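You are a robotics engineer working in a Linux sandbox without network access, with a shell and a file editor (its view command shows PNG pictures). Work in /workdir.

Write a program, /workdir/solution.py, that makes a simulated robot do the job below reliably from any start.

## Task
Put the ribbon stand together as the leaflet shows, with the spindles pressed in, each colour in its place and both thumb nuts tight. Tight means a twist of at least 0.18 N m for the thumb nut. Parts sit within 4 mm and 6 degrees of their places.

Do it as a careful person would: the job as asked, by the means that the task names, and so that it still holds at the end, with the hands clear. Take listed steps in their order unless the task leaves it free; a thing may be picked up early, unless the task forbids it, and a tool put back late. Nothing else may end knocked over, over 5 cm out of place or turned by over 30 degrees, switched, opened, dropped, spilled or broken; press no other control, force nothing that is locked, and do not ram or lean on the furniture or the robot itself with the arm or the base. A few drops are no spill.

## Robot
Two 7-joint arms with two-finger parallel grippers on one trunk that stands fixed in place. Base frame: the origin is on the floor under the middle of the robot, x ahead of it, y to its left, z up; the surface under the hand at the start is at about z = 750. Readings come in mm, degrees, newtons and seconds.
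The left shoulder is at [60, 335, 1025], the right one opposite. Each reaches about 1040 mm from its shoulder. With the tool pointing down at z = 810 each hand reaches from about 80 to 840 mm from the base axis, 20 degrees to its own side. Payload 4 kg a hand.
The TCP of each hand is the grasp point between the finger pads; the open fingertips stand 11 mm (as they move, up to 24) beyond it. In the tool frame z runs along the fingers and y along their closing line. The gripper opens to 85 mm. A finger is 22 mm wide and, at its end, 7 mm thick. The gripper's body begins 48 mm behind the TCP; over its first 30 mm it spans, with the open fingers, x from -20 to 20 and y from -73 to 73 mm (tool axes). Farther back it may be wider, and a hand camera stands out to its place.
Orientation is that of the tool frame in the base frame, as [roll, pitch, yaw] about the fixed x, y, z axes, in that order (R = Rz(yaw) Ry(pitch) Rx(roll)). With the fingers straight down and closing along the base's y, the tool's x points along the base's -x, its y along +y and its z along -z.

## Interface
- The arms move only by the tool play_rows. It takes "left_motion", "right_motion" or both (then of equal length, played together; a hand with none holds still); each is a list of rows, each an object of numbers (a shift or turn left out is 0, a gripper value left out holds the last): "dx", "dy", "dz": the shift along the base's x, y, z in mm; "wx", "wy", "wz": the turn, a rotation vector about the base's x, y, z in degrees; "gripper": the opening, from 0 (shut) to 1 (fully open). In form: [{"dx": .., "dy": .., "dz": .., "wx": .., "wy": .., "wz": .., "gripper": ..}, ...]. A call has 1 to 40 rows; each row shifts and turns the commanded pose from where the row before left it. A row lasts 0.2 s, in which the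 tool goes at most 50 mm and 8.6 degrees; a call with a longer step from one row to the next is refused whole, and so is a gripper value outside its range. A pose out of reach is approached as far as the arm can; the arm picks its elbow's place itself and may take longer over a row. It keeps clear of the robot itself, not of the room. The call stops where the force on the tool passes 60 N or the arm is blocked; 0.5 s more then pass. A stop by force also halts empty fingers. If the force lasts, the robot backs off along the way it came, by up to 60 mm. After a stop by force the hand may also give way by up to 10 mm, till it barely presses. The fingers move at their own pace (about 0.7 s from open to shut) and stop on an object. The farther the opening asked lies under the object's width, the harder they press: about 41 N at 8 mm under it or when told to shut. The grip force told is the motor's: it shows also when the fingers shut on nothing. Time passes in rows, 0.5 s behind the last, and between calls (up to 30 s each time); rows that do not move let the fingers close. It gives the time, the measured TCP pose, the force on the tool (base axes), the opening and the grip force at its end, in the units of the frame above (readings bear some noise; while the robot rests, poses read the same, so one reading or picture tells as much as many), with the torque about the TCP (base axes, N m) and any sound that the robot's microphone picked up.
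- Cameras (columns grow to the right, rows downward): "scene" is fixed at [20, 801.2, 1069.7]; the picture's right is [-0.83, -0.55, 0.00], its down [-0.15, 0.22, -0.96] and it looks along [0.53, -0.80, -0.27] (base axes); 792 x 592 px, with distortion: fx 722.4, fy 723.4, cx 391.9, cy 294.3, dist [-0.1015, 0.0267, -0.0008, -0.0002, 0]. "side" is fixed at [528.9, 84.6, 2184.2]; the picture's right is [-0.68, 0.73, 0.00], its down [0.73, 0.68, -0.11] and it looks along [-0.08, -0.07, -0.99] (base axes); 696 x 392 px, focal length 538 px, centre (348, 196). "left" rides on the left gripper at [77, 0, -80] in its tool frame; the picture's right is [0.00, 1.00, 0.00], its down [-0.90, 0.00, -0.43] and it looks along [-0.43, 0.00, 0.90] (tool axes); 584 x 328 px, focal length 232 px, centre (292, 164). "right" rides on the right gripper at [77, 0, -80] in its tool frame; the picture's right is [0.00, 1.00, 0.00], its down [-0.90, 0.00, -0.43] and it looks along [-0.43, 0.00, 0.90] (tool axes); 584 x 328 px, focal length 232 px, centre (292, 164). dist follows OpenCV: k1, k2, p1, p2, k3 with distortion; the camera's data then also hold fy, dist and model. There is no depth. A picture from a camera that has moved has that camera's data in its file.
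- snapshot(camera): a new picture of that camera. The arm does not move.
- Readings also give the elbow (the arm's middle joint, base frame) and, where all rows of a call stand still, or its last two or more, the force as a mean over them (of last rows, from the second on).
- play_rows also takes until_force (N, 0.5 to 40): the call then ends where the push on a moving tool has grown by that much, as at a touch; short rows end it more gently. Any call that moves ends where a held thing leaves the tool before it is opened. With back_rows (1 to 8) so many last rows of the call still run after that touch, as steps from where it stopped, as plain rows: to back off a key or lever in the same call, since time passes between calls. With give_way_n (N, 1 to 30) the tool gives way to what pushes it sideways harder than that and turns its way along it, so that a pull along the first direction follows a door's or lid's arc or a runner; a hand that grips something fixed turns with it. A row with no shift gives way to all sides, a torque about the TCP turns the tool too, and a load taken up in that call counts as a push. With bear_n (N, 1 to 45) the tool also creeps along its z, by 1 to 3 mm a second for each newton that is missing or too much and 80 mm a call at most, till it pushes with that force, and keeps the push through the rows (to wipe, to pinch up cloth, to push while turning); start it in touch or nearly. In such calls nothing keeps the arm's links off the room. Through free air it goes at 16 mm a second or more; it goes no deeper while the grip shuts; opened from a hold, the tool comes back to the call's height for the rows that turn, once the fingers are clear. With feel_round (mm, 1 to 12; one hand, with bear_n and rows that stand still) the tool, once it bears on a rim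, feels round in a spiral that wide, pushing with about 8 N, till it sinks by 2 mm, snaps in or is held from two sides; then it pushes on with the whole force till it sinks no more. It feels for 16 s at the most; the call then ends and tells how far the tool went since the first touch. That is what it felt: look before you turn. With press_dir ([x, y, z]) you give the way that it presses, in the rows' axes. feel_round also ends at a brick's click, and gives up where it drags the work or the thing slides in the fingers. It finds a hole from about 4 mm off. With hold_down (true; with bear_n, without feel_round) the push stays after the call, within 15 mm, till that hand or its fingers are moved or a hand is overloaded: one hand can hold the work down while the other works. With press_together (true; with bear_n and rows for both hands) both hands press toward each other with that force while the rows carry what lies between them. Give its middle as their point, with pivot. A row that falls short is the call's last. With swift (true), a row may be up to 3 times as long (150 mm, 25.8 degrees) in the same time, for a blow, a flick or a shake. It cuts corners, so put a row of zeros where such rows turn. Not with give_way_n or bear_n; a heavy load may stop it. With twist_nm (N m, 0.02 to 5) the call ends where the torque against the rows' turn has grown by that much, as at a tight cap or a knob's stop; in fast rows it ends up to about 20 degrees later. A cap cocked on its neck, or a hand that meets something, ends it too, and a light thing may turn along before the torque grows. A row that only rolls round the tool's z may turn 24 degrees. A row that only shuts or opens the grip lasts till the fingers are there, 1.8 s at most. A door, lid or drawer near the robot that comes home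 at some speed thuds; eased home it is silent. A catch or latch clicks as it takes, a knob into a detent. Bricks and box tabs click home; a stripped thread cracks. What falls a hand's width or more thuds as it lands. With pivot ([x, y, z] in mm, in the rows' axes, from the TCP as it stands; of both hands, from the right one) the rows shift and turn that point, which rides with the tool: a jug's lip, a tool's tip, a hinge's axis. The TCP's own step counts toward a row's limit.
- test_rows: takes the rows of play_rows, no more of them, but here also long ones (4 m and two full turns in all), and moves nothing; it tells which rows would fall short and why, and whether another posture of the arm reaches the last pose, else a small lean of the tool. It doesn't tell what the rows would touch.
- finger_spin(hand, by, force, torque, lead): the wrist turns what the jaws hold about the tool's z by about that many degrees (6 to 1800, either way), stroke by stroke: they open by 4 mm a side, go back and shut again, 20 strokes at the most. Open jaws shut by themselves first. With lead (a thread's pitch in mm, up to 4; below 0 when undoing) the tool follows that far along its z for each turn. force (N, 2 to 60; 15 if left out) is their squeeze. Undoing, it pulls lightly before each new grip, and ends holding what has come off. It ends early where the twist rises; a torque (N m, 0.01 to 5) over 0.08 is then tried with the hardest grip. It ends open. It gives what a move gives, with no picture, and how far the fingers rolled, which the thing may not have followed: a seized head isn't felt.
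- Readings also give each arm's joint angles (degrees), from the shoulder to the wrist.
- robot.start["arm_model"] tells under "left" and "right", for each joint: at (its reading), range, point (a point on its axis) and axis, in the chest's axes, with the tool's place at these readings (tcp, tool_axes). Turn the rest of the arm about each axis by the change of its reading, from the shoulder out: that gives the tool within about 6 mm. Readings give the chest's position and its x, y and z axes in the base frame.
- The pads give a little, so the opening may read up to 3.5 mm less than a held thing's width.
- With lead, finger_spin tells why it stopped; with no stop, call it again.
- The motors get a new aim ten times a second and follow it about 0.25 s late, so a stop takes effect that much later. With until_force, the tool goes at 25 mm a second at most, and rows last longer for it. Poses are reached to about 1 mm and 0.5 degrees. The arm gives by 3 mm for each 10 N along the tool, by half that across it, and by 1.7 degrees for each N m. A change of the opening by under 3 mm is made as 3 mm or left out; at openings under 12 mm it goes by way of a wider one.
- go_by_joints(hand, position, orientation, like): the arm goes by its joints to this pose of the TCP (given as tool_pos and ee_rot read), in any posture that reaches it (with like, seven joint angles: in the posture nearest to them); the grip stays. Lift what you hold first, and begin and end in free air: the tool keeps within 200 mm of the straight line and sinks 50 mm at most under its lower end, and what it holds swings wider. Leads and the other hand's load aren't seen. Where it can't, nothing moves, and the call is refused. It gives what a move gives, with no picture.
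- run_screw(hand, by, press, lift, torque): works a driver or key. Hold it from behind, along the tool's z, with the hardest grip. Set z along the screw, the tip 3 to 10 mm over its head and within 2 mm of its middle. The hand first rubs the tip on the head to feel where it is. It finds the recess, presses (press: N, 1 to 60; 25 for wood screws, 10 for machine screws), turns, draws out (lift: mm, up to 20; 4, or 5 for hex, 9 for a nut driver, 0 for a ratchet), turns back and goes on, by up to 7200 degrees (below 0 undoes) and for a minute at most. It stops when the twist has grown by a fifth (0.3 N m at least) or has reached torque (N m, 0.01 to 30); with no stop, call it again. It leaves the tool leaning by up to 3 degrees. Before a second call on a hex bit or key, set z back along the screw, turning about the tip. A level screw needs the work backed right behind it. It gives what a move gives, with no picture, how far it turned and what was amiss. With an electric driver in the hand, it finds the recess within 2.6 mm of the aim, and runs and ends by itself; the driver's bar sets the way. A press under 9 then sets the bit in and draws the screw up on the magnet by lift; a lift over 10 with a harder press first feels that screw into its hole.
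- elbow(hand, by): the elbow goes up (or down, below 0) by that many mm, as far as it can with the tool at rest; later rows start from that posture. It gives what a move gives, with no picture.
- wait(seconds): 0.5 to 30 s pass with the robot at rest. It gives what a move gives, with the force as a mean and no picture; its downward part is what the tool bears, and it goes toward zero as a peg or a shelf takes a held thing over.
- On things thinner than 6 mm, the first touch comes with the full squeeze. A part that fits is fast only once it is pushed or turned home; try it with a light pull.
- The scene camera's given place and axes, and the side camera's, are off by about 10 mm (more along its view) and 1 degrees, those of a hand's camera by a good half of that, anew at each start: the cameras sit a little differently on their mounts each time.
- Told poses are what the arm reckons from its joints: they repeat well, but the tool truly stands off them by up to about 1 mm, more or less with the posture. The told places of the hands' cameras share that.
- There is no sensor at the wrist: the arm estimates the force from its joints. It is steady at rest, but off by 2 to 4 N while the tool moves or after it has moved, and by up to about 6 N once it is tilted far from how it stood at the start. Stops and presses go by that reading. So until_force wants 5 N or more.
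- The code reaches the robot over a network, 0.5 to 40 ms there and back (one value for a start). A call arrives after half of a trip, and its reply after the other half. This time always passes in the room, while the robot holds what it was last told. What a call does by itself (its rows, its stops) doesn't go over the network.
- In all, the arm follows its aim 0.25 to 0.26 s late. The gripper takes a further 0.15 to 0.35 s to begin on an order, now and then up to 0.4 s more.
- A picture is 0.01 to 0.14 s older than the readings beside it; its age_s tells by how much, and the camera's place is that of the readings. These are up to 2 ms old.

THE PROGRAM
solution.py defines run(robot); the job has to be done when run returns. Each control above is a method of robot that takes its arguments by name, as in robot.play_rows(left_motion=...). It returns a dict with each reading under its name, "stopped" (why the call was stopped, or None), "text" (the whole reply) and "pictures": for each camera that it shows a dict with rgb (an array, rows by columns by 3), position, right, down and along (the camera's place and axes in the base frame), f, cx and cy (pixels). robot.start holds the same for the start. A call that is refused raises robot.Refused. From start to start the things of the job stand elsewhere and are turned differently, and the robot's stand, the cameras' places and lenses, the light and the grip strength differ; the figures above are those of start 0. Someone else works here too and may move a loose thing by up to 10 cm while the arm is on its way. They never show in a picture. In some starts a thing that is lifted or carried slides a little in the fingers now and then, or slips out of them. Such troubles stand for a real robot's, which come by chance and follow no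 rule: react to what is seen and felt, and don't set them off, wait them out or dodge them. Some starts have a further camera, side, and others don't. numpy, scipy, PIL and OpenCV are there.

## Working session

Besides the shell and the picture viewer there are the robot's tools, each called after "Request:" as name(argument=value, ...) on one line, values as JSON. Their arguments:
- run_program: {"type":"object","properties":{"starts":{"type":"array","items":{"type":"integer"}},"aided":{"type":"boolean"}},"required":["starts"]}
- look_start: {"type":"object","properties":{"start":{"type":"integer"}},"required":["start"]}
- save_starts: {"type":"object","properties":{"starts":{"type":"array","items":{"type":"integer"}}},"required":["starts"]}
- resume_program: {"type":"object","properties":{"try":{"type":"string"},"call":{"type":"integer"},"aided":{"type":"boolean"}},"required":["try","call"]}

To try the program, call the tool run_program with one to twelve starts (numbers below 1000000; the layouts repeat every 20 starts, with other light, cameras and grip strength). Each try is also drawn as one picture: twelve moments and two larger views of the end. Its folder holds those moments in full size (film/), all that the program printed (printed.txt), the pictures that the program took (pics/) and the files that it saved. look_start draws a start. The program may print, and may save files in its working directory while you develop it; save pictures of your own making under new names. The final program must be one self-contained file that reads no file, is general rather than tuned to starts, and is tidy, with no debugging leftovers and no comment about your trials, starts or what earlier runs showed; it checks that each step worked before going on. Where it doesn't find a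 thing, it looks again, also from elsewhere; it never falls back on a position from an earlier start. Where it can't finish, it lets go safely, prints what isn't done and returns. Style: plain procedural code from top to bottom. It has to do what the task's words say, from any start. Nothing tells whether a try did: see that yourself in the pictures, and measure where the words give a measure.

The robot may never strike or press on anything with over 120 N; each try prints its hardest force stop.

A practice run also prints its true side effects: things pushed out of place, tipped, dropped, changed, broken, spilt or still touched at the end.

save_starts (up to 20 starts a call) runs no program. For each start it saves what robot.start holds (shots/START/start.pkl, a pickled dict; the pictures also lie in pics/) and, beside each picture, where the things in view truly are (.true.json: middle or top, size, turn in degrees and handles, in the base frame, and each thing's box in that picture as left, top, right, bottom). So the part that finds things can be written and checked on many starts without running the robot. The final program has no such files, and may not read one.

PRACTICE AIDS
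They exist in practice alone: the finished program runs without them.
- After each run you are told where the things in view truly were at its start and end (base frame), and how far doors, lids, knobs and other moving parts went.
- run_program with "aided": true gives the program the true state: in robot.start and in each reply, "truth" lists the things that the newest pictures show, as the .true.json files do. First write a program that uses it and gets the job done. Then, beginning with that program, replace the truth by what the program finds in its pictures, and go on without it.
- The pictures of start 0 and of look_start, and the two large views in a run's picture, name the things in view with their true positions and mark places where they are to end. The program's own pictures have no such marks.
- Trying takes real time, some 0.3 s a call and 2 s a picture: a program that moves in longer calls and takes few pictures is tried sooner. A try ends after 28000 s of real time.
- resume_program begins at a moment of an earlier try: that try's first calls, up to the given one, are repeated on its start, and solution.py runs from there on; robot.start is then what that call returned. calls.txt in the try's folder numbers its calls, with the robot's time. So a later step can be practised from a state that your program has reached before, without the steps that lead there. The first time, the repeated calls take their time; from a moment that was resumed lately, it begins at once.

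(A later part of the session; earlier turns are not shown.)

View /workdir/v/a.png

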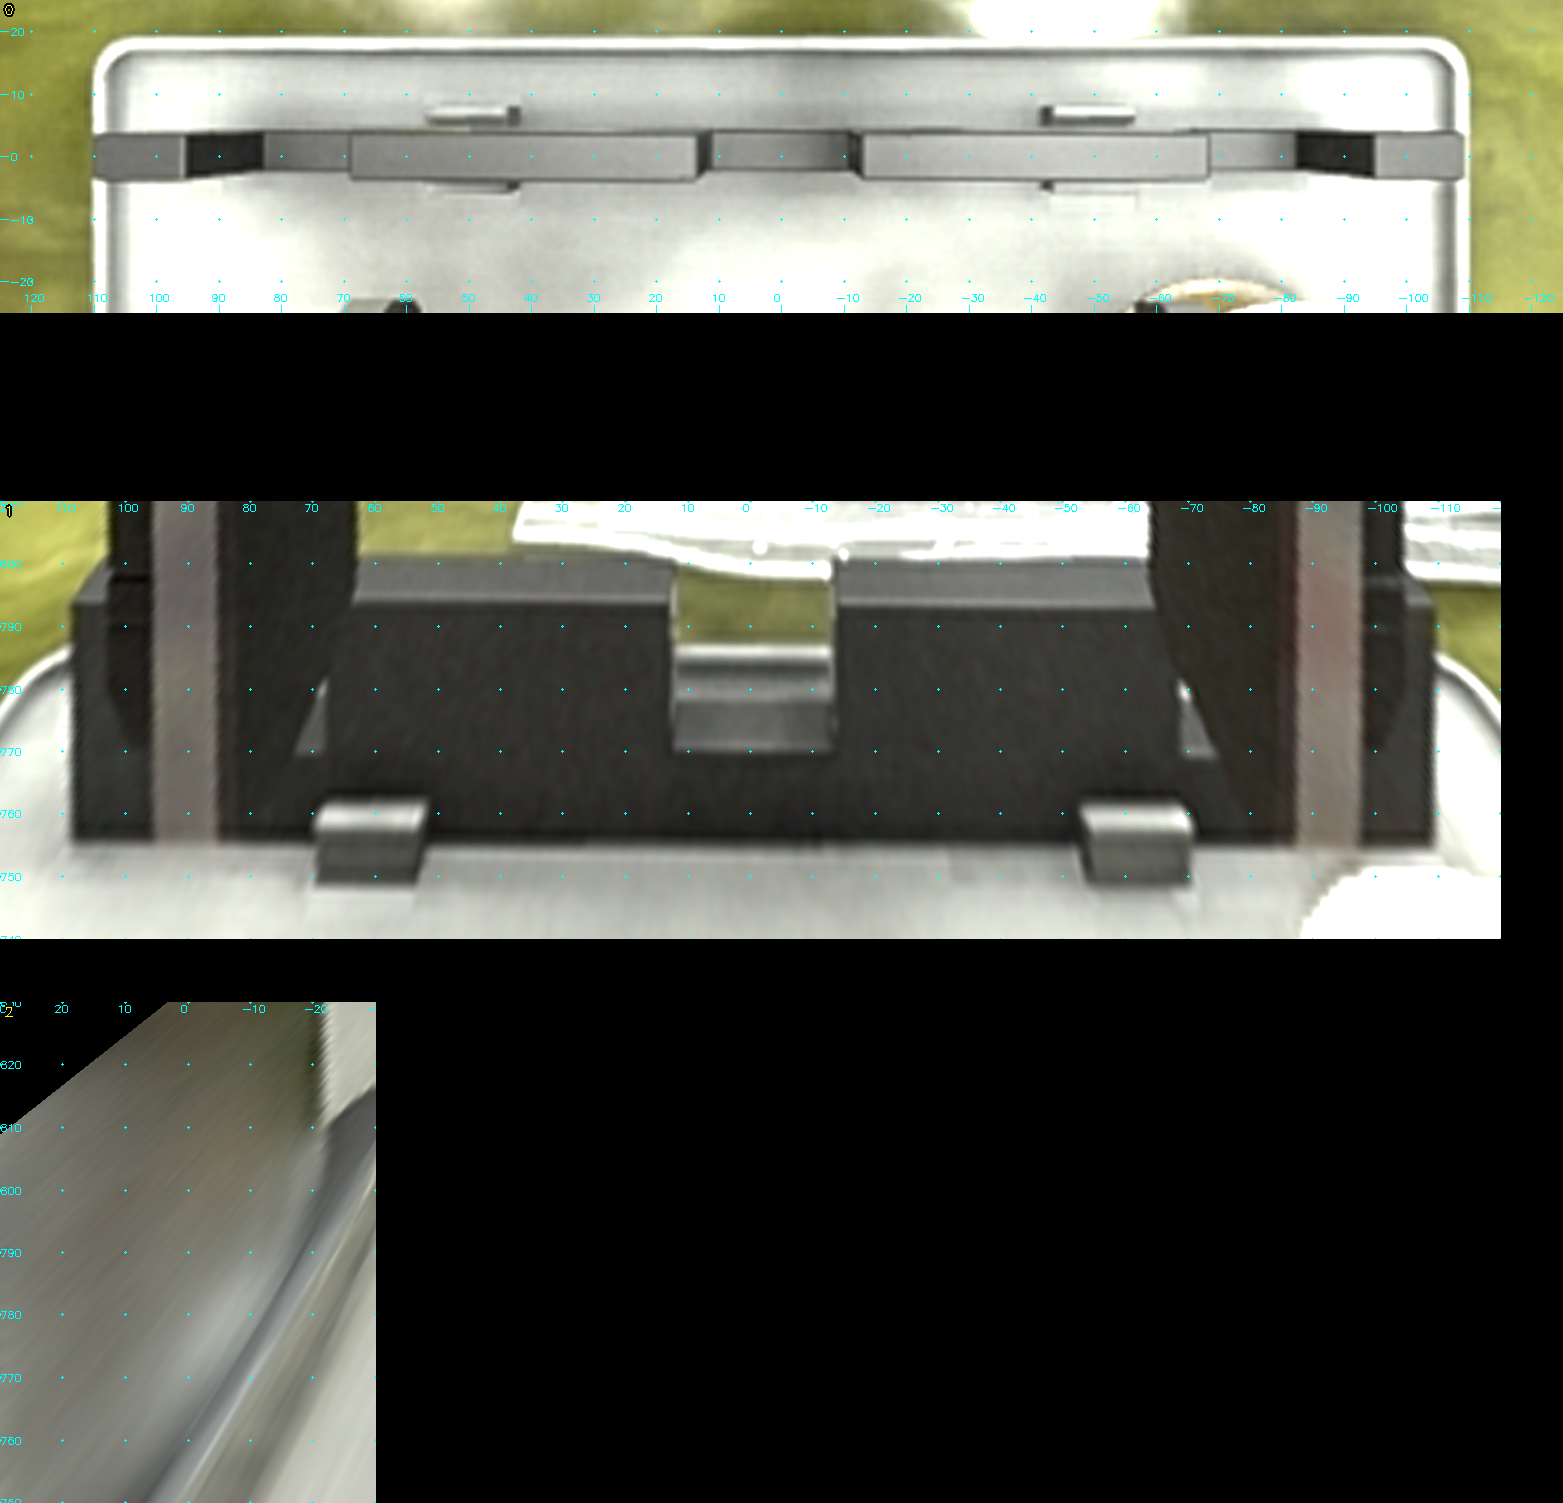

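```bash
cd /workdir
cat > lib1.py <<'E'
import numpy as np, cv2, pickle, math
from scipy.spatial.transform import Rotation as Rot
S={'cmd':{},'shots':[]}
def Rz(a): return Rot.from_euler('z',a,degrees=True).as_matrix()
def Ry(a): return Rot.from_euler('y',a,degrees=True).as_matrix()
def ori(yaw,lean=0): return Rz(yaw)@Ry(-lean)@np.diag([1.,-1.,-1.])
def pose(h):
    r=S['r']; return np.array(r[h+'_tool_pos'],float), Rot.from_euler('xyz',r[h+'_ee_rot'],degrees=True).as_matrix()
KNOWN=('clock','left_','right_','chest','left joints','right joints')
def note(r,h,tag):
    S['r']=r
    extra=[l for l in r['text'].split('\n') if not l.startswith(KNOWN)]
    print(f"{r['clock']:.1f} {tag}",r[h+'_tool_pos'],r[h+'_ee_rot'],'F',r[h+'_ft_force'],'T',r[h+'_torque'],'o',r[h+'_opening'],r[h+'_finger_force'],r['stopped'] or '',extra or '')
    return r
def begin(robot):
    S['robot']=robot; S['r']=robot.start
    for h in ('left','right'): S['cmd'][h]=pose(h)
def move(h,p,R=None,step=45,g=None,tag='move',**k):
    p0,R0=S['cmd'][h]; R=R0 if R is None else R; p=np.array(p,float)
    d=p-p0; w=Rot.from_matrix(R@R0.T).as_rotvec(degrees=True)
    n=max(1,math.ceil(np.linalg.norm(d)/step),math.ceil(np.linalg.norm(w)/8))
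    row=dict(zip(['dx','dy','dz','wx','wy','wz'],map(float,list(d/n)+list(w/n))))
    if g is not None: row['gripper']=g/85
    r=note(S['robot'].play_rows(**{h+'_motion':[row]*n},**k),h,tag+' '+str(np.round(p,1).tolist()))
    S['cmd'][h]=pose(h) if r['stopped'] or np.linalg.norm(pose(h)[0]-p)>15 else (p,R)
    return r
def grip(h,w): return note(S['robot'].play_rows(**{h+'_motion':[{'gripper':w/85}]}),h,f'grip {w}')
def snap(c,tag=''):
    r=S['robot'].snapshot(camera=c); p=dict(r['pictures'][c]); p['cam']=c; p['tag']=tag; p['truth']=r.get('truth'); p['read']={k:v for k,v in S['r'].items() if k not in('pictures','truth','arm_model')}; S['shots'].append(p); return p
def tip(w): return 24-56.9+math.sqrt(57.15**2-(w/2-5.5)**2)
def truth(name):
    print([(t['centre'],t['tilt'],t['yaw'],t['foot_top_z']) for t in S['shots'][-1]['truth'] if name in t['name']])
def save(): pickle.dump(S['shots'],open('shots.pkl','wb'))
E
cat lib1.py > solution.py; cat >> solution.py <<'E'
def run(robot):
  try:
    begin(robot); h='left'
    move(h,[480,300,1000],ori(90)); move(h,[480,300,1000],ori(0))
    move('right',[430,-330,1000],ori(-90)); move('right',[430,-330,1000],ori(0))
    for ys,yh,lean,off in ((295,-82,0,0),(350,0,20,0),(405,82,0,2.5)):
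        R=ori(0,lean); zt=R[:,2]
        g=np.array([530,ys,857])-zt*5
        move(h,g+[0,0,60],R,g=30); snap(h,'presp')
        move(h,g,step=20); grip(h,0); snap(h,'gripsp')
        move(h,g+[0,0,25],step=10); move(h,g+[0,0,145])
        t=np.array([533+off,yh,857+16.5])-zt*5
        move(h,t+[0,0,128]); snap(h,'hoversp'); move(h,t+[0,0,4]); snap(h,'lowsp')
        if off:
            move(h,t-[0,0,20],step=2,until_force=6,tag='touch')
            note(robot.play_rows(left_motion=[{}]*3,bear_n=20,feel_round=4),h,'feel'); S['cmd'][h]=pose(h)
        else:
            move(h,t-[0,0,20],step=2,until_force=6,tag='touch')
            note(robot.wait(seconds=.5),h,'wait')
        for k in range(6):
            r=move(h,S['cmd'][h][0]-[0,0,2],tag='push')
            if r['left_ft_force'][2]>35: break
        snap(h,'insp'); truth('spindle')
        grip(h,30); move(h,pose(h)[0]+[0,0,130]); snap(h,'aftersp'); truth('spindle')
    snap('scene')
  finally: save()
E
```

```text
(no output)
```

Request:
run_program(starts=[0], aided=true)

```text
start 0: the program ran to its end; ended at 91 s after 74 calls; force stops 0; side effects: none; picture: runs/004_start0/film.png
truly, at the start (base frame, mm): ribbon stand base middle [515.0, 0.0, 818.0], turned -90.0 degrees; white ribbon spool middle [462.0, 359.0, 775.0], turned -90.0 degrees; red ribbon spool middle [380.0, -403.0, 764.0], turned -90.0 degrees; pink ribbon spool middle [380.0, 403.0, 764.0], turned -90.0 degrees; yellow ribbon spool middle [484.0, -402.0, 768.0], turned 109.0 degrees; green ribbon spool middle [380.0, 227.0, 768.0], turned -90.0 degrees; purple ribbon spool middle [380.0, -227.0, 768.0], turned -90.0 degrees; black ribbon spool middle [380.0, 315.0, 764.0], turned -90.0 degrees; orange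 ribbon spool middle [462.0, -271.0, 764.0], turned -90.0 degrees; blue ribbon spool middle [380.0, -315.0, 764.0], turned -90.0 degrees; brown ribbon spool middle [462.0, 271.0, 764.0], turned -90.0 degrees; ribbon guide middle [538.0, -315.0, 774.0], turned -90.0 degrees; top bar middle [362.0, -10.0, 756.0], turned -92.0 degrees; spindle middle [530.0, 405.0, 813.0], turned -90.0 degrees; spindle middle [530.0, 350.0, 813.0], turned -90.0 degrees; spindle middle [530.0, 295.0, 813.0], turned -90.0 degrees
truly, at the end (base frame, mm): ribbon stand base middle [515.0, 0.0, 818.0], turned -90.0 degrees; white ribbon spool middle [462.0, 359.0, 775.0], turned -90.0 degrees; red ribbon spool middle [380.0, -403.0, 764.0], turned -90.0 degrees; pink ribbon spool middle [380.0, 403.0, 764.0], turned -90.0 degrees; yellow ribbon spool middle [484.0, -402.0, 768.0], turned 109.0 degrees; green ribbon spool middle [380.0, 227.0, 768.0], turned -90.0 degrees; purple ribbon spool middle [380.0, -227.0, 768.0], turned -90.0 degrees; black ribbon spool middle [380.0, 315.0, 764.0], turned -90.0 degrees; orange ribbon spool middle [462.0, -271.0, 764.0], turned -90.0 degrees; blue ribbon spool middle [380.0, -315.0, 764.0], turned -90.0 degrees; brown ribbon spool middle [462.0, 271.0, 764.0], turned -90.0 degrees; ribbon guide middle [538.0, -315.0, 774.0], turned -90.0 degrees; top bar middle [362.0, -10.0, 756.0], turned -92.0 degrees; spindle middle [530.0, 405.0, 813.0], turned -90.0 degrees; spindle middle [530.0, 350.0, 813.0], turned -90.0 degrees; spindle middle [530.0, 295.0, 813.0], turned -90.0 degrees
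4, 108.4] F [0.5, -1.5, -0.7] T [0.06, 0.03, 0.02] o 0.0 33.3  ['left hand out of reach, approached as far as the arm can: row 3 (row 3: joint 6, 7 at its end (1 is at the shoulder); short by 11.0 mm and 0.0 degrees)']
57.3 move [530.0, 405.0, 1007.0] [526.3, 198.9, 928.3] [177.9, 0.9, 108.8] F [0.5, 0.0, -0.8] T [0.07, -0.1, 0.0] o 0.0 32.4  ['left hand out of reach, approached as far as the arm can: row 1 (row 1: joint 6, 7 at its end (1 is at the shoulder); short by 29.0 mm and 0.0 degrees)']
58.6 move [535.5, 82.0, 1006.5] [533.2, 91.4, 999.6] [178.0, 0.8, 108.9] F [0.5, 0.8, -2.1] T [-0.26, -0.07, -0.05] o 0.0 33.2  ['left hand out of reach, approached as far as the arm can: row 4 (row 4: joint 6, 7 at its end (1 is at the shoulder); short by 12.0 mm and 0.0 degrees)']
59.8 move [535.5, 82.0, 882.5] [532.5, 91.8, 875.9] [177.9, 0.8, 108.9] F [-0.4, 0.7, 0.0] T [-0.02, -0.07, 0.02] o 0.0 32.8  
62.8 touch [535.5, 82.0, 858.5] [532.7, 91.9, 851.0] [178.0, 0.9, 108.8] F [-1.5, -0.1, 1.1] T [-0.2, -0.1, 0.1] o 0.0 32.9  
83.1 feel [535.7, 91.5, 795.0] [177.4, 0.7, 107.9] F [2.2, 3.2, 5.5] T [0.32, -0.11, -0.13] o 0.0 32.9  ['the left tool went since the first touch: [0.6, 0.1, 0.0]']
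83.8 push [535.7, 91.5, 793.0] [535.6, 91.3, 795.0] [177.4, 0.7, 108.9] F [2.5, 3.1, 9.3] T [0.23, -0.07, -0.13] o 0.0 33.1  
84.5 push [535.7, 91.5, 791.0] [535.6, 91.3, 795.0] [177.4, 0.7, 109.0] F [1.6, 3.6, 12.7] T [0.27, -0.06, -0.11] o 0.0 33.2  
85.3 push [535.7, 91.5, 789.0] [535.6, 91.3, 794.9] [177.4, 0.7, 109.0] F [0.9, 4.1, 15.9] T [0.31, -0.03, -0.12] o 0.0 33.3  
86.0 push [535.7, 91.5, 787.0] [535.6, 91.3, 794.9] [177.3, 0.6, 109.0] F [0.1, 4.7, 19.6] T [0.33, 0.0, -0.1] o 0.0 33.0  
86.7 push [535.7, 91.5, 785.0] [535.5, 91.3, 794.9] [177.3, 0.6, 109.0] F [-0.7, 5.2, 23.4] T [0.4, 0.07, -0.1] o 0.0 32.7  
87.4 push [535.7, 91.5, 783.0] [535.5, 91.2, 794.9] [177.3, 0.6, 109.0] F [-1.3, 5.9, 26.8] T [0.4, 0.09, -0.1] o 0.0 31.1  
[([530.0, 405.0, 813.0], 0, -90.0, [754.0, 873.0]), ([530.0, 350.0, 813.0], 0, -90.0, [754.0, 873.0]), ([530.0, 295.0, 813.0], 0, -90.0, [754.0, 873.0])]
89.3 grip 30 [536.2, 91.5, 795.4] [177.3, 0.4, 109.0] F [2.3, -0.3, 2.7] T [0.26, 0.14, 0.0] o 30.1 0.1  
90.7 move [536.2, 91.5, 925.4] [533.4, 89.3, 921.5] [177.7, 0.9, 109.0] F [0.8, 0.0, -1.9] T [-0.07, -0.05, -0.14] o 30.1 0.0  
[([530.0, 405.0, 813.0], 0, -90.0, [754.0, 873.0]), ([530.0, 350.0, 813.0], 0, -90.0, [754.0, 873.0]), ([530.0, 295.0, 813.0], 0, -90.0, [754.0, 873.0])]
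```

```bash
cd /workdir; grep -v "^[0-9.]* move" runs/004*/printed.txt | cut -c1-330; tail -2 runs/004*/calls.txt
```

```text
13.2 grip 0 [480.2, 270.7, 975.6] [179.5, 0.1, 109.5] F [-1.2, 0.4, 0.4] T [-0.12, -0.16, 0.07] o 0.0 30.9  
21.3 touch [533.0, -82.0, 858.5] [533.0, -81.6, 858.5] [179.2, 0.5, 110.1] F [1.7, -0.5, 0.3] T [0.22, 0.19, 0.05] o 0.0 31.0  
22.3 wait [533.0, -81.7, 858.8] [179.2, 0.5, 110.1] F [1.9, -0.5, 0.5] T [0.22, 0.22, 0.05] o 0.0 30.8  
23.1 push [533.0, -82.0, 856.5] [532.8, -81.8, 856.5] [179.2, 0.5, 110.1] F [0.9, -0.5, -0.5] T [0.34, 0.13, 0.19] o 0.0 31.3  
23.8 push [533.0, -82.0, 854.5] [533.1, -81.9, 854.3] [179.2, 0.5, 110.1] F [0.3, -0.1, 0.3] T [0.34, 0.1, 0.19] o 0.0 30.8  
24.5 push [533.0, -82.0, 852.5] [532.7, -82.1, 852.2] [179.2, 0.5, 110.1] F [0.5, 0.0, -0.8] T [0.25, 0.08, 0.16] o 0.0 30.7  
25.2 push [533.0, -82.0, 850.5] [532.9, -82.3, 850.6] [179.2, 0.5, 110.1] F [0.6, 0.0, 0.2] T [0.19, 0.06, 0.18] o 0.0 31.0  
26.0 push [533.0, -82.0, 848.5] [532.8, -81.9, 848.3] [179.2, 0.5, 110.1] F [0.6, -1.9, 0.0] T [0.44, 0.05, 0.2] o 0.0 30.4  
26.7 push [533.0, -82.0, 846.5] [532.8, -81.9, 846.9] [179.2, 0.5, 110.1] F [1.1, 0.5, 1.8] T [0.1, 0.14, 0.2] o 0.0 31.2  
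[([530.0, 405.0, 813.0], 0, -90.0, [754.0, 873.0]), ([530.0, 350.0, 813.0], 0, -90.0, [754.0, 873.0]), ([530.0, 295.0, 813.0], 0, -90.0, [754.0, 873.0])]
28.1 grip 30 [532.8, -81.9, 846.9] [179.2, 0.5, 110.1] F [1.1, 0.4, 2.2] T [0.1, 0.14, 0.2] o 30.1 0.0  
[([530.0, 405.0, 813.0], 0, -90.0, [754.0, 873.0]), ([530.0, 350.0, 813.0], 0, -90.0, [754.0, 873.0]), ([530.0, 295.0, 813.0], 0, -90.0, [754.0, 873.0])]
35.2 grip 0 [528.0, 223.9, 879.9] [179.0, 0.5, 110.6] F [0.1, -1.2, 0.4] T [0.03, -0.04, 0.01] o 0.0 32.8  
42.8 touch [531.3, 0.0, 858.2] [531.7, -0.0, 858.3] [178.5, 0.4, 111.0] F [0.4, 0.0, 0.4] T [0.03, 0.08, 0.25] o 0.0 33.0  
43.8 wait [531.8, -0.0, 858.6] [178.5, 0.4, 111.0] F [0.2, 0.2, 0.3] T [0.02, 0.05, 0.25] o 0.0 33.2  
44.5 push [531.3, 0.0, 856.2] [531.9, -0.2, 856.5] [178.5, 0.4, 111.0] F [0.3, -0.3, 0.0] T [0.08, 0.05, 0.17] o 0.0 32.8  
45.3 push [531.3, 0.0, 854.2] [531.8, 0.1, 854.5] [178.5, 0.4, 111.0] F [1.7, -0.3, 0.0] T [0.14, 0.22, 0.19] o 0.0 33.2  
46.0 push [531.3, 0.0, 852.2] [531.8, -0.2, 851.9] [178.5, 0.4, 111.0] F [0.4, -0.5, -1.0] T [0.06, -0.04, 0.11] o 0.0 33.1  
46.7 push [531.3, 0.0, 850.2] [532.0, -0.2, 850.6] [178.5, 0.4, 111.0] F [0.7, -0.7, -0.5] T [0.14, 0.0, 0.15] o 0.0 32.8  
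47.4 push [531.3, 0.0, 848.2] [531.8, -0.4, 848.7] [178.5, 0.4, 111.0] F [-0.6, -0.5, 1.7] T [0.17, -0.22, 0.27] o 0.0 33.2  
48.2 push [531.3, 0.0, 846.2] [531.8, -0.3, 846.2] [178.5, 0.4, 111.0] F [-0.1, 1.3, -0.1] T [-0.07, -0.08, 0.28] o 0.0 32.8  
[([530.0, 405.0, 813.0], 0, -90.0, [754.0, 873.0]), ([530.0, 350.0, 813.0], 0, -90.0, [754.0, 873.0]), ([530.0, 295.0, 813.0], 0, -90.0, [754.0, 873.0])]
49.5 grip 30 [531.8, -0.3, 846.2] [178.5, 0.4, 111.0] F [0.1, 1.3, -0.1] T [-0.08, -0.06, 0.28] o 30.1 0.0  
[([530.0, 405.0, 813.0], 0, -90.0, [754.0, 873.0]), ([530.0, 350.0, 813.0], 0, -90.0, [754.0, 873.0]), ([530.0, 295.0, 813.0], 0, -90.0, [754.0, 873.0])]
55.4 grip 0 [529.8, 171.4, 928.9] [178.6, 0.5, 107.9] F [0.8, -0.2, -0.7] T [-0.07, 0.01, -0.03] o 0.0 33.2  
62.8 touch [535.5, 82.0, 858.5] [532.7, 91.9, 851.0] [178.0, 0.9, 108.8] F [-1.5, -0.1, 1.1] T [-0.2, -0.1, 0.1] o 0.0 32.9  
83.1 feel [535.7, 91.5, 795.0] [177.4, 0.7, 107.9] F [2.2, 3.2, 5.5] T [0.32, -0.11, -0.13] o 0.0 32.9  ['the left tool went since the first touch: [0.6, 0.1, 0.0]']
83.8 push [535.7, 91.5, 793.0] [535.6, 91.3, 795.0] [177.4, 0.7, 108.9] F [2.5, 3.1, 9.3] T [0.23, -0.07, -0.13] o 0.0 33.1  
84.5 push [535.7, 91.5, 791.0] [535.6, 91.3, 795.0] [177.4, 0.7, 109.0] F [1.6, 3.6, 12.7] T [0.27, -0.06, -0.11] o 0.0 33.2  
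85.3 push [535.7, 91.5, 789.0] [535.6, 91.3, 794.9] [177.4, 0.7, 109.0] F [0.9, 4.1, 15.9] T [0.31, -0.03, -0.12] o 0.0 33.3  
86.0 push [535.7, 91.5, 787.0] [535.6, 91.3, 794.9] [177.3, 0.6, 109.0] F [0.1, 4.7, 19.6] T [0.33, 0.0, -0.1] o 0.0 33.0  
86.7 push [535.7, 91.5, 785.0] [535.5, 91.3, 794.9] [177.3, 0.6, 109.0] F [-0.7, 5.2, 23.4] T [0.4, 0.07, -0.1] o 0.0 32.7  
87.4 push [535.7, 91.5, 783.0] [535.5, 91.2, 794.9] [177.3, 0.6, 109.0] F [-1.3, 5.9, 26.8] T [0.4, 0.09, -0.1] o 0.0 31.1  
[([530.0, 405.0, 813.0], 0, -90.0, [754.0, 873.0]), ([530.0, 350.0, 813.0], 0, -90.0, [754.0, 873.0]), ([530.0, 295.0, 813.0], 0, -90.0, [754.0, 873.0])]
89.3 grip 30 [536.2, 91.5, 795.4] [177.3, 0.4, 109.0] F [2.3, -0.3, 2.7] T [0.26, 0.14, 0.0] o 30.1 0.1  
[([530.0, 405.0, 813.0], 0, -90.0, [754.0, 873.0]), ([530.0, 350.0, 813.0], 0, -90.0, [754.0, 873.0]), ([530.0, 295.0, 813.0], 0, -90.0, [754.0, 873.0])]
73 90.8 s snapshot
74 90.8 s snapshot
```

```bash
cd /workdir
python3 - <<'E'
s=open('lib1.py').read()
s=s.replace("    S['cmd'][h]=pose(h) if","    if 'out of reach' in r['text'] and np.linalg.norm(pose(h)[0]-p)>5: raise Exception('reach')\n    S['cmd'][h]=pose(h) if")
t=open('solution.py').read(); t=t[t.index('def run(robot)'):]
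t=t.replace("[480,300,1000],ori(90)","[480,300,1000],ori(-90)").replace("[430,-330,1000],ori(-90)","[430,-330,1000],ori(90)")
open('lib1.py','w').write(s); open('solution.py','w').write(s+t)
E
```

```text
(no output)
```

Request:
run_program(starts=[0], aided=true)

```text
start 0: the program crashed; ended at 8 s after 3 calls; force stops 0; side effects: none; picture: runs/005_start0/film.png
truly, at the start (base frame, mm): ribbon stand base middle [515.0, 0.0, 818.0], turned -90.0 degrees; white ribbon spool middle [462.0, 359.0, 775.0], turned -90.0 degrees; red ribbon spool middle [380.0, -403.0, 764.0], turned -90.0 degrees; pink ribbon spool middle [380.0, 403.0, 764.0], turned -90.0 degrees; yellow ribbon spool middle [484.0, -402.0, 768.0], turned 109.0 degrees; green ribbon spool middle [380.0, 227.0, 768.0], turned -90.0 degrees; purple ribbon spool middle [380.0, -227.0, 768.0], turned -90.0 degrees; black ribbon spool middle [380.0, 315.0, 764.0], turned -90.0 degrees; orange ribbon spool middle [462.0, -271.0, 764.0], turned -90.0 degrees; blue ribbon spool middle [380.0, -315.0, 764.0], turned -90.0 degrees; brown ribbon spool middle [462.0, 271.0, 764.0], turned -90.0 degrees; ribbon guide middle [538.0, -315.0, 774.0], turned -90.0 degrees; top bar middle [362.0, -10.0, 756.0], turned -92.0 degrees; spindle middle [530.0, 405.0, 813.0], turned -90.0 degrees; spindle middle [530.0, 350.0, 813.0], turned -90.0 degrees; spindle middle [530.0, 295.0, 813.0], turned -90.0 degrees
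truly, at the end (base frame, mm): ribbon stand base middle [515.0, 0.0, 818.0], turned -90.0 degrees; white ribbon spool middle [462.0, 359.0, 775.0], turned -90.0 degrees; red ribbon spool middle [380.0, -403.0, 764.0], turned -90.0 degrees; pink ribbon spool middle [380.0, 403.0, 764.0], turned -90.0 degrees; yellow ribbon spool middle [484.0, -402.0, 768.0], turned 109.0 degrees; green ribbon spool middle [380.0, 227.0, 768.0], turned -90.0 degrees; purple ribbon spool middle [380.0, -227.0, 768.0], turned -90.0 degrees; black ribbon spool middle [380.0, 315.0, 764.0], turned -90.0 degrees; orange ribbon spool middle [462.0, -271.0, 764.0], turned -90.0 degrees; blue ribbon spool middle [380.0, -315.0, 764.0], turned -90.0 degrees; brown ribbon spool middle [462.0, 271.0, 764.0], turned -90.0 degrees; ribbon guide middle [538.0, -315.0, 774.0], turned -90.0 degrees; top bar middle [362.0, -10.0, 756.0], turned -92.0 degrees; spindle middle [530.0, 405.0, 813.0], turned -90.0 degrees; spindle middle [530.0, 350.0, 813.0], turned -90.0 degrees; spindle middle [530.0, 295.0, 813.0], turned -90.0 degrees
3.0 move [480.0, 300.0, 1000.0] [480.1, 300.4, 999.6] [179.8, 0.0, -90.0] F [-0.5, -0.2, 0.3] T [0.04, -0.21, 0.07] o 85.1 0.0  
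5.9 move [480.0, 300.0, 1000.0] [480.2, 300.5, 1000.0] [179.8, 0.1, 0.0] F [0.9, 1.6, -1.5] T [-0.23, 0.1, 0.0] o 85.1 0.0  
8.4 move [430.0, -330.0, 1000.0] [445.2, -341.2, 1017.1] [179.8, 0.2, 112.8] F [-1.5, -0.5, -1.3] T [-0.1, -0.24, 0.25] o 85.1 0.1  ['right hand out of reach, approached as far as the arm can: row 10 (row 10: joint 6, 7 at its end (1 is at the shoulder); short by 8.0 mm and 8.0 degrees)']
Traceback (most recent call last):
  File "solution.py", line 39, in run
    move('right',[430,-330,1000],ori(90)); move('right',[430,-330,1000],ori(0))
    ~~~~^^^^^^^^^^^^^^^^^^^^^^^^^^^^^^^^^
  File "solution.py", line 25, in move
    if 'out of reach' in r['text'] and np.linalg.norm(pose(h)[0]-p)>5: raise Exception('reach')
                                                                       ^^^^^^^^^^^^^^^^^^^^^^^^
Exception: reach
```

```bash
cd /workdir; grep -v "^[0-9.]* move" runs/005*/printed.txt | cut -c1-250; tail -2 runs/005*/calls.txt
```

```text
Traceback (most recent call last):
  File "solution.py", line 39, in run
    move('right',[430,-330,1000],ori(90)); move('right',[430,-330,1000],ori(0))
    ~~~~^^^^^^^^^^^^^^^^^^^^^^^^^^^^^^^^^
  File "solution.py", line 25, in move
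    if 'out of reach' in r['text'] and np.linalg.norm(pose(h)[0]-p)>5: raise Exception('reach')
                                                                       ^^^^^^^^^^^^^^^^^^^^^^^^
Exception: reach
2 5.9 s play_rows
3 8.4 s play_rows
```

```bash
cd /workdir
python3 -c "
import pickle
for i in range(20):
    d=pickle.load(open(f'shots/{i}/start.pkl','rb')); print(i,d['left_joint angles'],d['right_joint angles'],d['left_ee_rot'][2],d['right_ee_rot'][2])
"; sed -i 's/\[430,-330,1000\],ori(90)/[430,-330,1000],ori(-90)/' solution.py
```

```text
0 [3.8, 18.5, -31.0, 86.3, 9.6, 77.7, 144.5] [37.1, 27.5, 69.3, 82.2, -25.7, 87.5, -149.0] -180.0 180.0
1 [4.3, 12.4, -23.1, 84.2, 4.9, 84.3, 152.6] [-7.2, 18.7, -43.5, 87.9, 13.3, 78.6, 142.7] -180.0 -179.9
2 [4.1, 17.8, -30.4, 84.5, 9.1, 80.1, 145.2] [-16.2, 31.0, -51.4, 84.7, 24.4, 76.1, 142.9] 179.9 180.0
3 [-9.9, 32.4, -48.1, 80.5, 24.0, 77.6, 141.3] [-42.8, 35.1, -83.6, 88.0, 34.8, 87.9, 139.0] 179.9 179.8
4 [-36.0, 27.1, -66.0, 88.4, 24.9, 80.7, 148.3] [-8.9, 31.0, -45.5, 79.5, 22.0, 78.5, 143.2] -180.0 180.0
5 [11.5, 23.7, -29.5, 82.3, 11.8, 77.0, 138.5] [-43.5, 34.1, -83.6, 87.1, 33.8, 88.8, 140.4] 179.9 -180.0
6 [-6.6, 30.7, -41.2, 81.0, 20.3, 75.8, 144.4] [-30.4, 29.5, -68.4, 79.6, 27.4, 88.7, 144.1] -179.9 179.9
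7 [7.8, 34.0, -32.4, 68.9, 17.7, 81.8, 142.2] [-25.7, 31.9, -62.4, 86.4, 28.5, 78.9, 141.3] 179.6 179.9
8 [-36.3, 26.4, -67.1, 85.2, 24.3, 84.3, 149.0] [-20.1, 19.1, -57.6, 88.3, 16.2, 81.4, 141.5] -179.9 180.0
9 [-6.9, 18.3, -23.9, 84.0, 7.5, 79.3, 162.7] [-2.2, 19.6, -39.1, 87.0, 12.5, 77.7, 142.0] -180.0 179.9
10 [-8.4, 25.5, -37.8, 79.2, 15.5, 80.5, 150.9] [-8.9, 29.9, -45.4, 76.6, 21.0, 82.1, 144.4] 179.9 179.9
11 [11.4, 23.2, -29.2, 81.4, 11.3, 78.3, 139.1] [-44.1, 37.3, -86.0, 90.8, 37.4, 86.8, 136.8] 180.0 179.9
12 [-37.4, 35.9, -62.5, 82.8, 31.9, 80.3, 154.1] [8.0, 20.6, -31.8, 75.6, 10.7, 86.7, 141.1] -179.9 179.9
13 [-11.0, 32.5, -49.0, 81.4, 24.6, 77.1, 141.1] [-15.6, 28.2, -50.0, 79.3, 21.4, 82.3, 146.0] 180.0 179.9
14 [-2.4, 16.0, -35.9, 82.3, 9.3, 84.8, 146.6] [-19.9, 29.3, -54.3, 83.5, 23.9, 79.3, 144.6] -180.0 179.9
15 [0.1, 33.9, -40.1, 74.6, 21.5, 79.0, 140.6] [-29.0, 31.8, -64.1, 89.0, 29.1, 77.5, 141.8] 180.0 179.9
16 [-10.3, 18.5, -25.4, 91.4, 8.2, 72.0, 163.6] [-19.9, 18.5, -58.0, 84.2, 15.7, 85.8, 142.1] -180.0 -179.9
17 [3.8, 9.3, -18.7, 88.4, 3.0, 82.8, 157.3] [-4.7, 18.0, -41.5, 82.4, 11.9, 84.0, 143.4] 180.0 180.0
18 [13.9, 24.3, -27.6, 80.8, 11.2, 77.6, 138.2] [-37.2, 28.5, -73.7, 79.8, 27.2, 91.3, 146.2] 179.9 179.9
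19 [-14.3, 9.6, -38.5, 87.9, 6.0, 84.5, 155.6] [18.0, 22.2, -21.2, 74.9, 7.9, 84.3, 141.4] -180.0 180.0
```

Request:
run_program(starts=[0], aided=true)

```text
start 0: the program ran to its end; ended at 82 s after 74 calls; force stops 0; side effects: none; picture: runs/006_start0/film.png
truly, at the start (base frame, mm): ribbon stand base middle [515.0, 0.0, 818.0], turned -90.0 degrees; white ribbon spool middle [462.0, 359.0, 775.0], turned -90.0 degrees; red ribbon spool middle [380.0, -403.0, 764.0], turned -90.0 degrees; pink ribbon spool middle [380.0, 403.0, 764.0], turned -90.0 degrees; yellow ribbon spool middle [484.0, -402.0, 768.0], turned 109.0 degrees; green ribbon spool middle [380.0, 227.0, 768.0], turned -90.0 degrees; purple ribbon spool middle [380.0, -227.0, 768.0], turned -90.0 degrees; black ribbon spool middle [380.0, 315.0, 764.0], turned -90.0 degrees; orange ribbon spool middle [462.0, -271.0, 764.0], turned -90.0 degrees; blue ribbon spool middle [380.0, -315.0, 764.0], turned -90.0 degrees; brown ribbon spool middle [462.0, 271.0, 764.0], turned -90.0 degrees; ribbon guide middle [538.0, -315.0, 774.0], turned -90.0 degrees; top bar middle [362.0, -10.0, 756.0], turned -92.0 degrees; spindle middle [530.0, 405.0, 813.0], turned -90.0 degrees; spindle middle [530.0, 350.0, 813.0], turned -90.0 degrees; spindle middle [530.0, 295.0, 813.0], turned -90.0 degrees
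truly, at the end (base frame, mm): ribbon stand base middle [515.0, 0.0, 818.0], turned -90.0 degrees; white ribbon spool middle [462.0, 359.0, 775.0], turned -90.0 degrees; red ribbon spool middle [380.0, -403.0, 764.0], turned -90.0 degrees; pink ribbon spool middle [380.0, 403.0, 764.0], turned -90.0 degrees; yellow ribbon spool middle [484.0, -402.0, 768.0], turned 109.0 degrees; green ribbon spool middle [380.0, 227.0, 768.0], turned -90.0 degrees; purple ribbon spool middle [380.0, -227.0, 768.0], turned -90.0 degrees; black ribbon spool middle [380.0, 315.0, 764.0], turned -90.0 degrees; orange ribbon spool middle [462.0, -271.0, 764.0], turned -90.0 degrees; blue ribbon spool middle [380.0, -315.0, 764.0], turned -90.0 degrees; brown ribbon spool middle [462.0, 271.0, 764.0], turned -90.0 degrees; ribbon guide middle [538.0, -315.0, 774.0], turned -90.0 degrees; top bar middle [362.0, -10.0, 756.0], turned -92.0 degrees; spindle middle [533.0, 82.0, 817.0], turned -89.0 degrees; spindle middle [533.0, 0.0, 818.0], turned -90.0 degrees; spindle middle [533.0, -82.0, 818.0], turned -90.0 degrees
0.0, -0.1] F [0.1, -0.6, -3.1] T [-0.13, -0.06, 0.08] o 12.1 40.7  
62.6 move [535.5, 82.0, 1006.5] [535.0, 81.8, 1005.5] [-180.0, -0.2, 0.0] F [-0.4, 0.5, -0.3] T [-0.25, -0.03, 0.16] o 12.1 40.6  
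63.8 move [535.5, 82.0, 882.5] [535.9, 81.7, 882.7] [179.8, -0.3, 0.0] F [-0.7, 0.1, -1.4] T [-0.17, -0.25, 0.12] o 12.1 40.7  
65.3 touch [535.5, 82.0, 858.5] [535.3, 81.7, 878.8] [179.9, -0.2, 0.0] F [1.3, -0.1, -0.6] T [-0.1, 0.17, 0.14] o 12.1 40.9 stopped in row 5 (left hand): the force on the tool changed by as much as was asked; the commanded pose now lies on the row's line, as far along as the tool got ["stopped in row 5 (left hand): the force on the tool changed by as much as was asked; the commanded pose now lies on the row's line, as far along as the tool got"]
74.8 feel [532.5, 82.6, 864.2] [179.3, 0.1, -0.1] F [0.4, 0.3, 1.0] T [0.14, 0.21, 0.08] o 12.1 40.9 stopped in row 3 (left hand): it sank and bears again, or is held from two sides; the commanded pose is now the measured one ['the left tool went since the first touch: [-2.8, 0.9, -14.5]', 'heard: snap', 'stopped in row 3 (left hand): it sank and bears again, or is held from two sides; the commanded pose is now the measured one']
75.5 push [532.5, 82.6, 862.2] [532.5, 82.6, 864.2] [179.3, 0.1, -0.1] F [-0.2, 0.9, 3.6] T [0.17, 0.27, 0.07] o 12.1 40.8  
76.2 push [532.5, 82.6, 860.2] [532.5, 82.6, 864.2] [179.3, 0.1, -0.1] F [-1.1, 1.2, 6.9] T [0.23, 0.31, 0.08] o 12.1 41.0  
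77.0 push [532.5, 82.6, 858.2] [532.8, 82.2, 864.2] [179.4, 0.1, -0.1] F [-1.2, 1.0, 9.9] T [0.37, 0.41, 0.1] o 12.1 40.5  
77.7 push [532.5, 82.6, 856.2] [532.9, 82.2, 864.2] [179.4, 0.1, -0.1] F [-2.7, 2.1, 13.3] T [0.35, 0.44, 0.09] o 12.1 40.4  
78.4 push [532.5, 82.6, 854.2] [532.8, 82.2, 864.1] [179.4, 0.0, -0.1] F [-2.8, 1.5, 16.4] T [0.39, 0.44, 0.1] o 12.1 40.7  
79.2 push [532.5, 82.6, 852.2] [532.8, 82.2, 864.1] [179.3, -0.2, -0.1] F [-3.9, 2.1, 19.6] T [0.41, 0.43, 0.09] o 12.1 41.3  
[([533.0, 82.0, 817.0], 0, -89.0, [757.0, 876.0]), ([533.0, 0.0, 818.0], 0, -90.0, [758.0, 877.0]), ([533.0, -82.0, 818.0], 0, -90.0, [758.0, 877.0])]
80.7 grip 30 [532.8, 82.2, 864.0] [179.5, -0.1, -0.1] F [0.3, -0.7, -1.0] T [0.24, 0.08, 0.01] o 30.4 0.1  
82.0 move [532.8, 82.2, 994.0] [533.2, 82.8, 993.8] [179.1, 0.0, -0.1] F [1.0, -0.2, -2.3] T [0.02, 0.03, -0.09] o 30.4 0.0  
[([533.0, 82.0, 817.0], 0, -89.0, [757.0, 876.0]), ([533.0, 0.0, 818.0], 0, -90.0, [758.0, 877.0]), ([533.0, -82.0, 818.0], 0, -90.0, [758.0, 877.0])]
```

```bash
cd /workdir; grep -v "^[0-9.]* move" runs/006*/printed.txt | cut -c1-250; tail -2 runs/006*/calls.txt
```

```text
15.9 grip 0 [530.1, 295.4, 861.5] [179.9, 0.1, -0.1] F [0.4, 0.8, -0.9] T [-0.07, -0.03, 0.04] o 12.1 40.9  
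24.7 touch [533.0, -82.0, 858.5] [533.4, -82.1, 865.9] [179.9, 0.1, -0.1] F [-0.4, 0.6, 1.0] T [0.12, 0.07, 0.19] o 12.1 40.9 stopped in row 11 (left hand): the force on the tool changed by as much as was asked; the commanded pose now lies on the row
25.7 wait [533.4, -82.1, 865.9] [179.9, 0.1, -0.1] F [-0.4, 0.4, 1.1] T [0.14, 0.06, 0.2] o 12.1 41.2  
26.4 push [533.4, -82.1, 863.9] [533.4, -82.2, 865.8] [179.9, 0.1, -0.1] F [-1.0, 1.0, 4.0] T [0.17, 0.11, 0.19] o 12.1 40.4  
27.2 push [533.4, -82.1, 861.9] [533.4, -82.3, 865.8] [179.9, 0.1, -0.1] F [-1.3, 1.7, 6.8] T [0.18, 0.19, 0.2] o 12.1 41.3  
27.9 push [533.4, -82.1, 859.9] [533.3, -82.1, 865.7] [179.8, 0.0, -0.1] F [-1.3, 1.0, 7.9] T [0.18, 0.1, 0.19] o 12.1 40.8  
28.6 push [533.4, -82.1, 857.9] [533.7, -82.5, 865.5] [179.9, 0.0, -0.1] F [-2.1, 2.5, 11.5] T [0.1, 0.23, 0.19] o 12.1 41.3  
29.3 push [533.4, -82.1, 855.9] [533.8, -82.4, 865.5] [179.8, -0.1, -0.1] F [-2.2, 2.6, 13.8] T [0.1, 0.22, 0.18] o 12.1 40.8  
30.1 push [533.4, -82.1, 853.9] [534.4, -82.5, 865.5] [179.8, -0.1, -0.1] F [-2.2, 2.8, 15.9] T [0.15, 0.25, 0.19] o 12.1 40.7  
[([530.0, 405.0, 813.0], 0, -90.0, [754.0, 873.0]), ([530.0, 350.0, 813.0], 0, -90.0, [754.0, 873.0]), ([534.0, -83.0, 818.0], 1, -90.0, [758.0, 877.0])]
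31.9 grip 30 [534.7, -82.9, 865.0] [179.8, -0.2, -0.1] F [0.7, -0.3, -0.9] T [-0.11, 0.15, 0.06] o 30.4 0.0  
[([530.0, 405.0, 813.0], 0, -90.0, [754.0, 873.0]), ([530.0, 350.0, 813.0], 0, -90.0, [754.0, 873.0]), ([533.0, -82.0, 818.0], 0, -90.0, [758.0, 877.0])]
38.4 grip 0 [528.3, 350.8, 862.2] [-180.0, -20.0, 0.1] F [-0.9, -2.0, -1.4] T [0.18, -0.17, 0.22] o 12.1 40.3  
45.5 touch [531.3, 0.0, 858.2] [531.8, -0.1, 878.2] [-179.9, -20.0, 0.0] F [0.8, 0.3, -2.9] T [0.13, 0.16, 0.1] o 12.1 40.7 stopped in row 4 (left hand): the force on the tool changed by as much as was asked; the commanded pose now lies on the row's 
46.5 wait [531.9, -0.2, 878.6] [-179.9, -20.0, 0.0] F [0.7, 0.1, -2.8] T [0.14, 0.15, 0.12] o 12.1 41.3  
47.2 push [531.8, -0.1, 876.2] [531.9, -0.2, 876.0] [-179.9, -20.0, 0.0] F [-0.3, 1.3, 1.5] T [-0.01, 0.05, -0.02] o 12.1 40.2  
48.0 push [531.8, -0.1, 874.2] [531.8, -0.1, 875.0] [-179.9, -20.0, 0.0] F [-0.9, -1.2, 0.1] T [0.27, -0.07, 0.22] o 12.1 40.2  
48.7 push [531.8, -0.1, 872.2] [531.8, -0.2, 872.5] [-179.9, -20.0, 0.0] F [-0.4, -1.4, -0.3] T [0.29, -0.05, 0.22] o 12.1 40.7  
49.4 push [531.8, -0.1, 870.2] [531.9, -0.1, 870.3] [-179.9, -20.0, 0.0] F [0.0, 0.2, 0.4] T [0.04, 0.1, 0.12] o 12.1 40.9  
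50.1 push [531.8, -0.1, 868.2] [531.8, 0.0, 868.7] [-179.9, -20.0, 0.0] F [-0.6, 0.6, -1.3] T [-0.03, -0.07, 0.13] o 12.1 41.3  
50.9 push [531.8, -0.1, 866.2] [531.9, -0.2, 866.7] [-179.9, -20.0, 0.0] F [-0.3, -0.3, -0.2] T [0.0, -0.07, 0.23] o 12.1 41.0  
[([530.0, 405.0, 813.0], 0, -90.0, [754.0, 873.0]), ([534.0, 0.0, 818.0], 0, -90.0, [758.0, 878.0]), ([533.0, -82.0, 818.0], 0, -90.0, [758.0, 877.0])]
52.0 grip 30 [531.9, -0.2, 866.8] [-179.9, -20.0, 0.0] F [-0.5, -0.4, -0.3] T [0.02, -0.1, 0.25] o 30.4 0.1  
[([530.0, 405.0, 813.0], 0, -90.0, [754.0, 873.0]), ([533.0, 0.0, 818.0], 0, -90.0, [758.0, 877.0]), ([533.0, -82.0, 818.0], 0, -90.0, [758.0, 877.0])]
58.2 grip 0 [529.9, 404.9, 861.8] [-179.9, 0.0, -0.1] F [0.7, -0.1, 0.1] T [-0.11, -0.07, 0.11] o 12.1 40.9  
65.3 touch [535.5, 82.0, 858.5] [535.3, 81.7, 878.8] [179.9, -0.2, 0.0] F [1.3, -0.1, -0.6] T [-0.1, 0.17, 0.14] o 12.1 40.9 stopped in row 5 (left hand): the force on the tool changed by as much as was asked; the commanded pose now lies on the row's
74.8 feel [532.5, 82.6, 864.2] [179.3, 0.1, -0.1] F [0.4, 0.3, 1.0] T [0.14, 0.21, 0.08] o 12.1 40.9 stopped in row 3 (left hand): it sank and bears again, or is held from two sides; the commanded pose is now the measured one ['the left tool went sin
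75.5 push [532.5, 82.6, 862.2] [532.5, 82.6, 864.2] [179.3, 0.1, -0.1] F [-0.2, 0.9, 3.6] T [0.17, 0.27, 0.07] o 12.1 40.8  
76.2 push [532.5, 82.6, 860.2] [532.5, 82.6, 864.2] [179.3, 0.1, -0.1] F [-1.1, 1.2, 6.9] T [0.23, 0.31, 0.08] o 12.1 41.0  
77.0 push [532.5, 82.6, 858.2] [532.8, 82.2, 864.2] [179.4, 0.1, -0.1] F [-1.2, 1.0, 9.9] T [0.37, 0.41, 0.1] o 12.1 40.5  
77.7 push [532.5, 82.6, 856.2] [532.9, 82.2, 864.2] [179.4, 0.1, -0.1] F [-2.7, 2.1, 13.3] T [0.35, 0.44, 0.09] o 12.1 40.4  
78.4 push [532.5, 82.6, 854.2] [532.8, 82.2, 864.1] [179.4, 0.0, -0.1] F [-2.8, 1.5, 16.4] T [0.39, 0.44, 0.1] o 12.1 40.7  
79.2 push [532.5, 82.6, 852.2] [532.8, 82.2, 864.1] [179.3, -0.2, -0.1] F [-3.9, 2.1, 19.6] T [0.41, 0.43, 0.09] o 12.1 41.3  
[([533.0, 82.0, 817.0], 0, -89.0, [757.0, 876.0]), ([533.0, 0.0, 818.0], 0, -90.0, [758.0, 877.0]), ([533.0, -82.0, 818.0], 0, -90.0, [758.0, 877.0])]
80.7 grip 30 [532.8, 82.2, 864.0] [179.5, -0.1, -0.1] F [0.3, -0.7, -1.0] T [0.24, 0.08, 0.01] o 30.4 0.1  
[([533.0, 82.0, 817.0], 0, -89.0, [757.0, 876.0]), ([533.0, 0.0, 818.0], 0, -90.0, [758.0, 877.0]), ([533.0, -82.0, 818.0], 0, -90.0, [758.0, 877.0])]
73 82.1 s snapshot
74 82.1 s snapshot
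```

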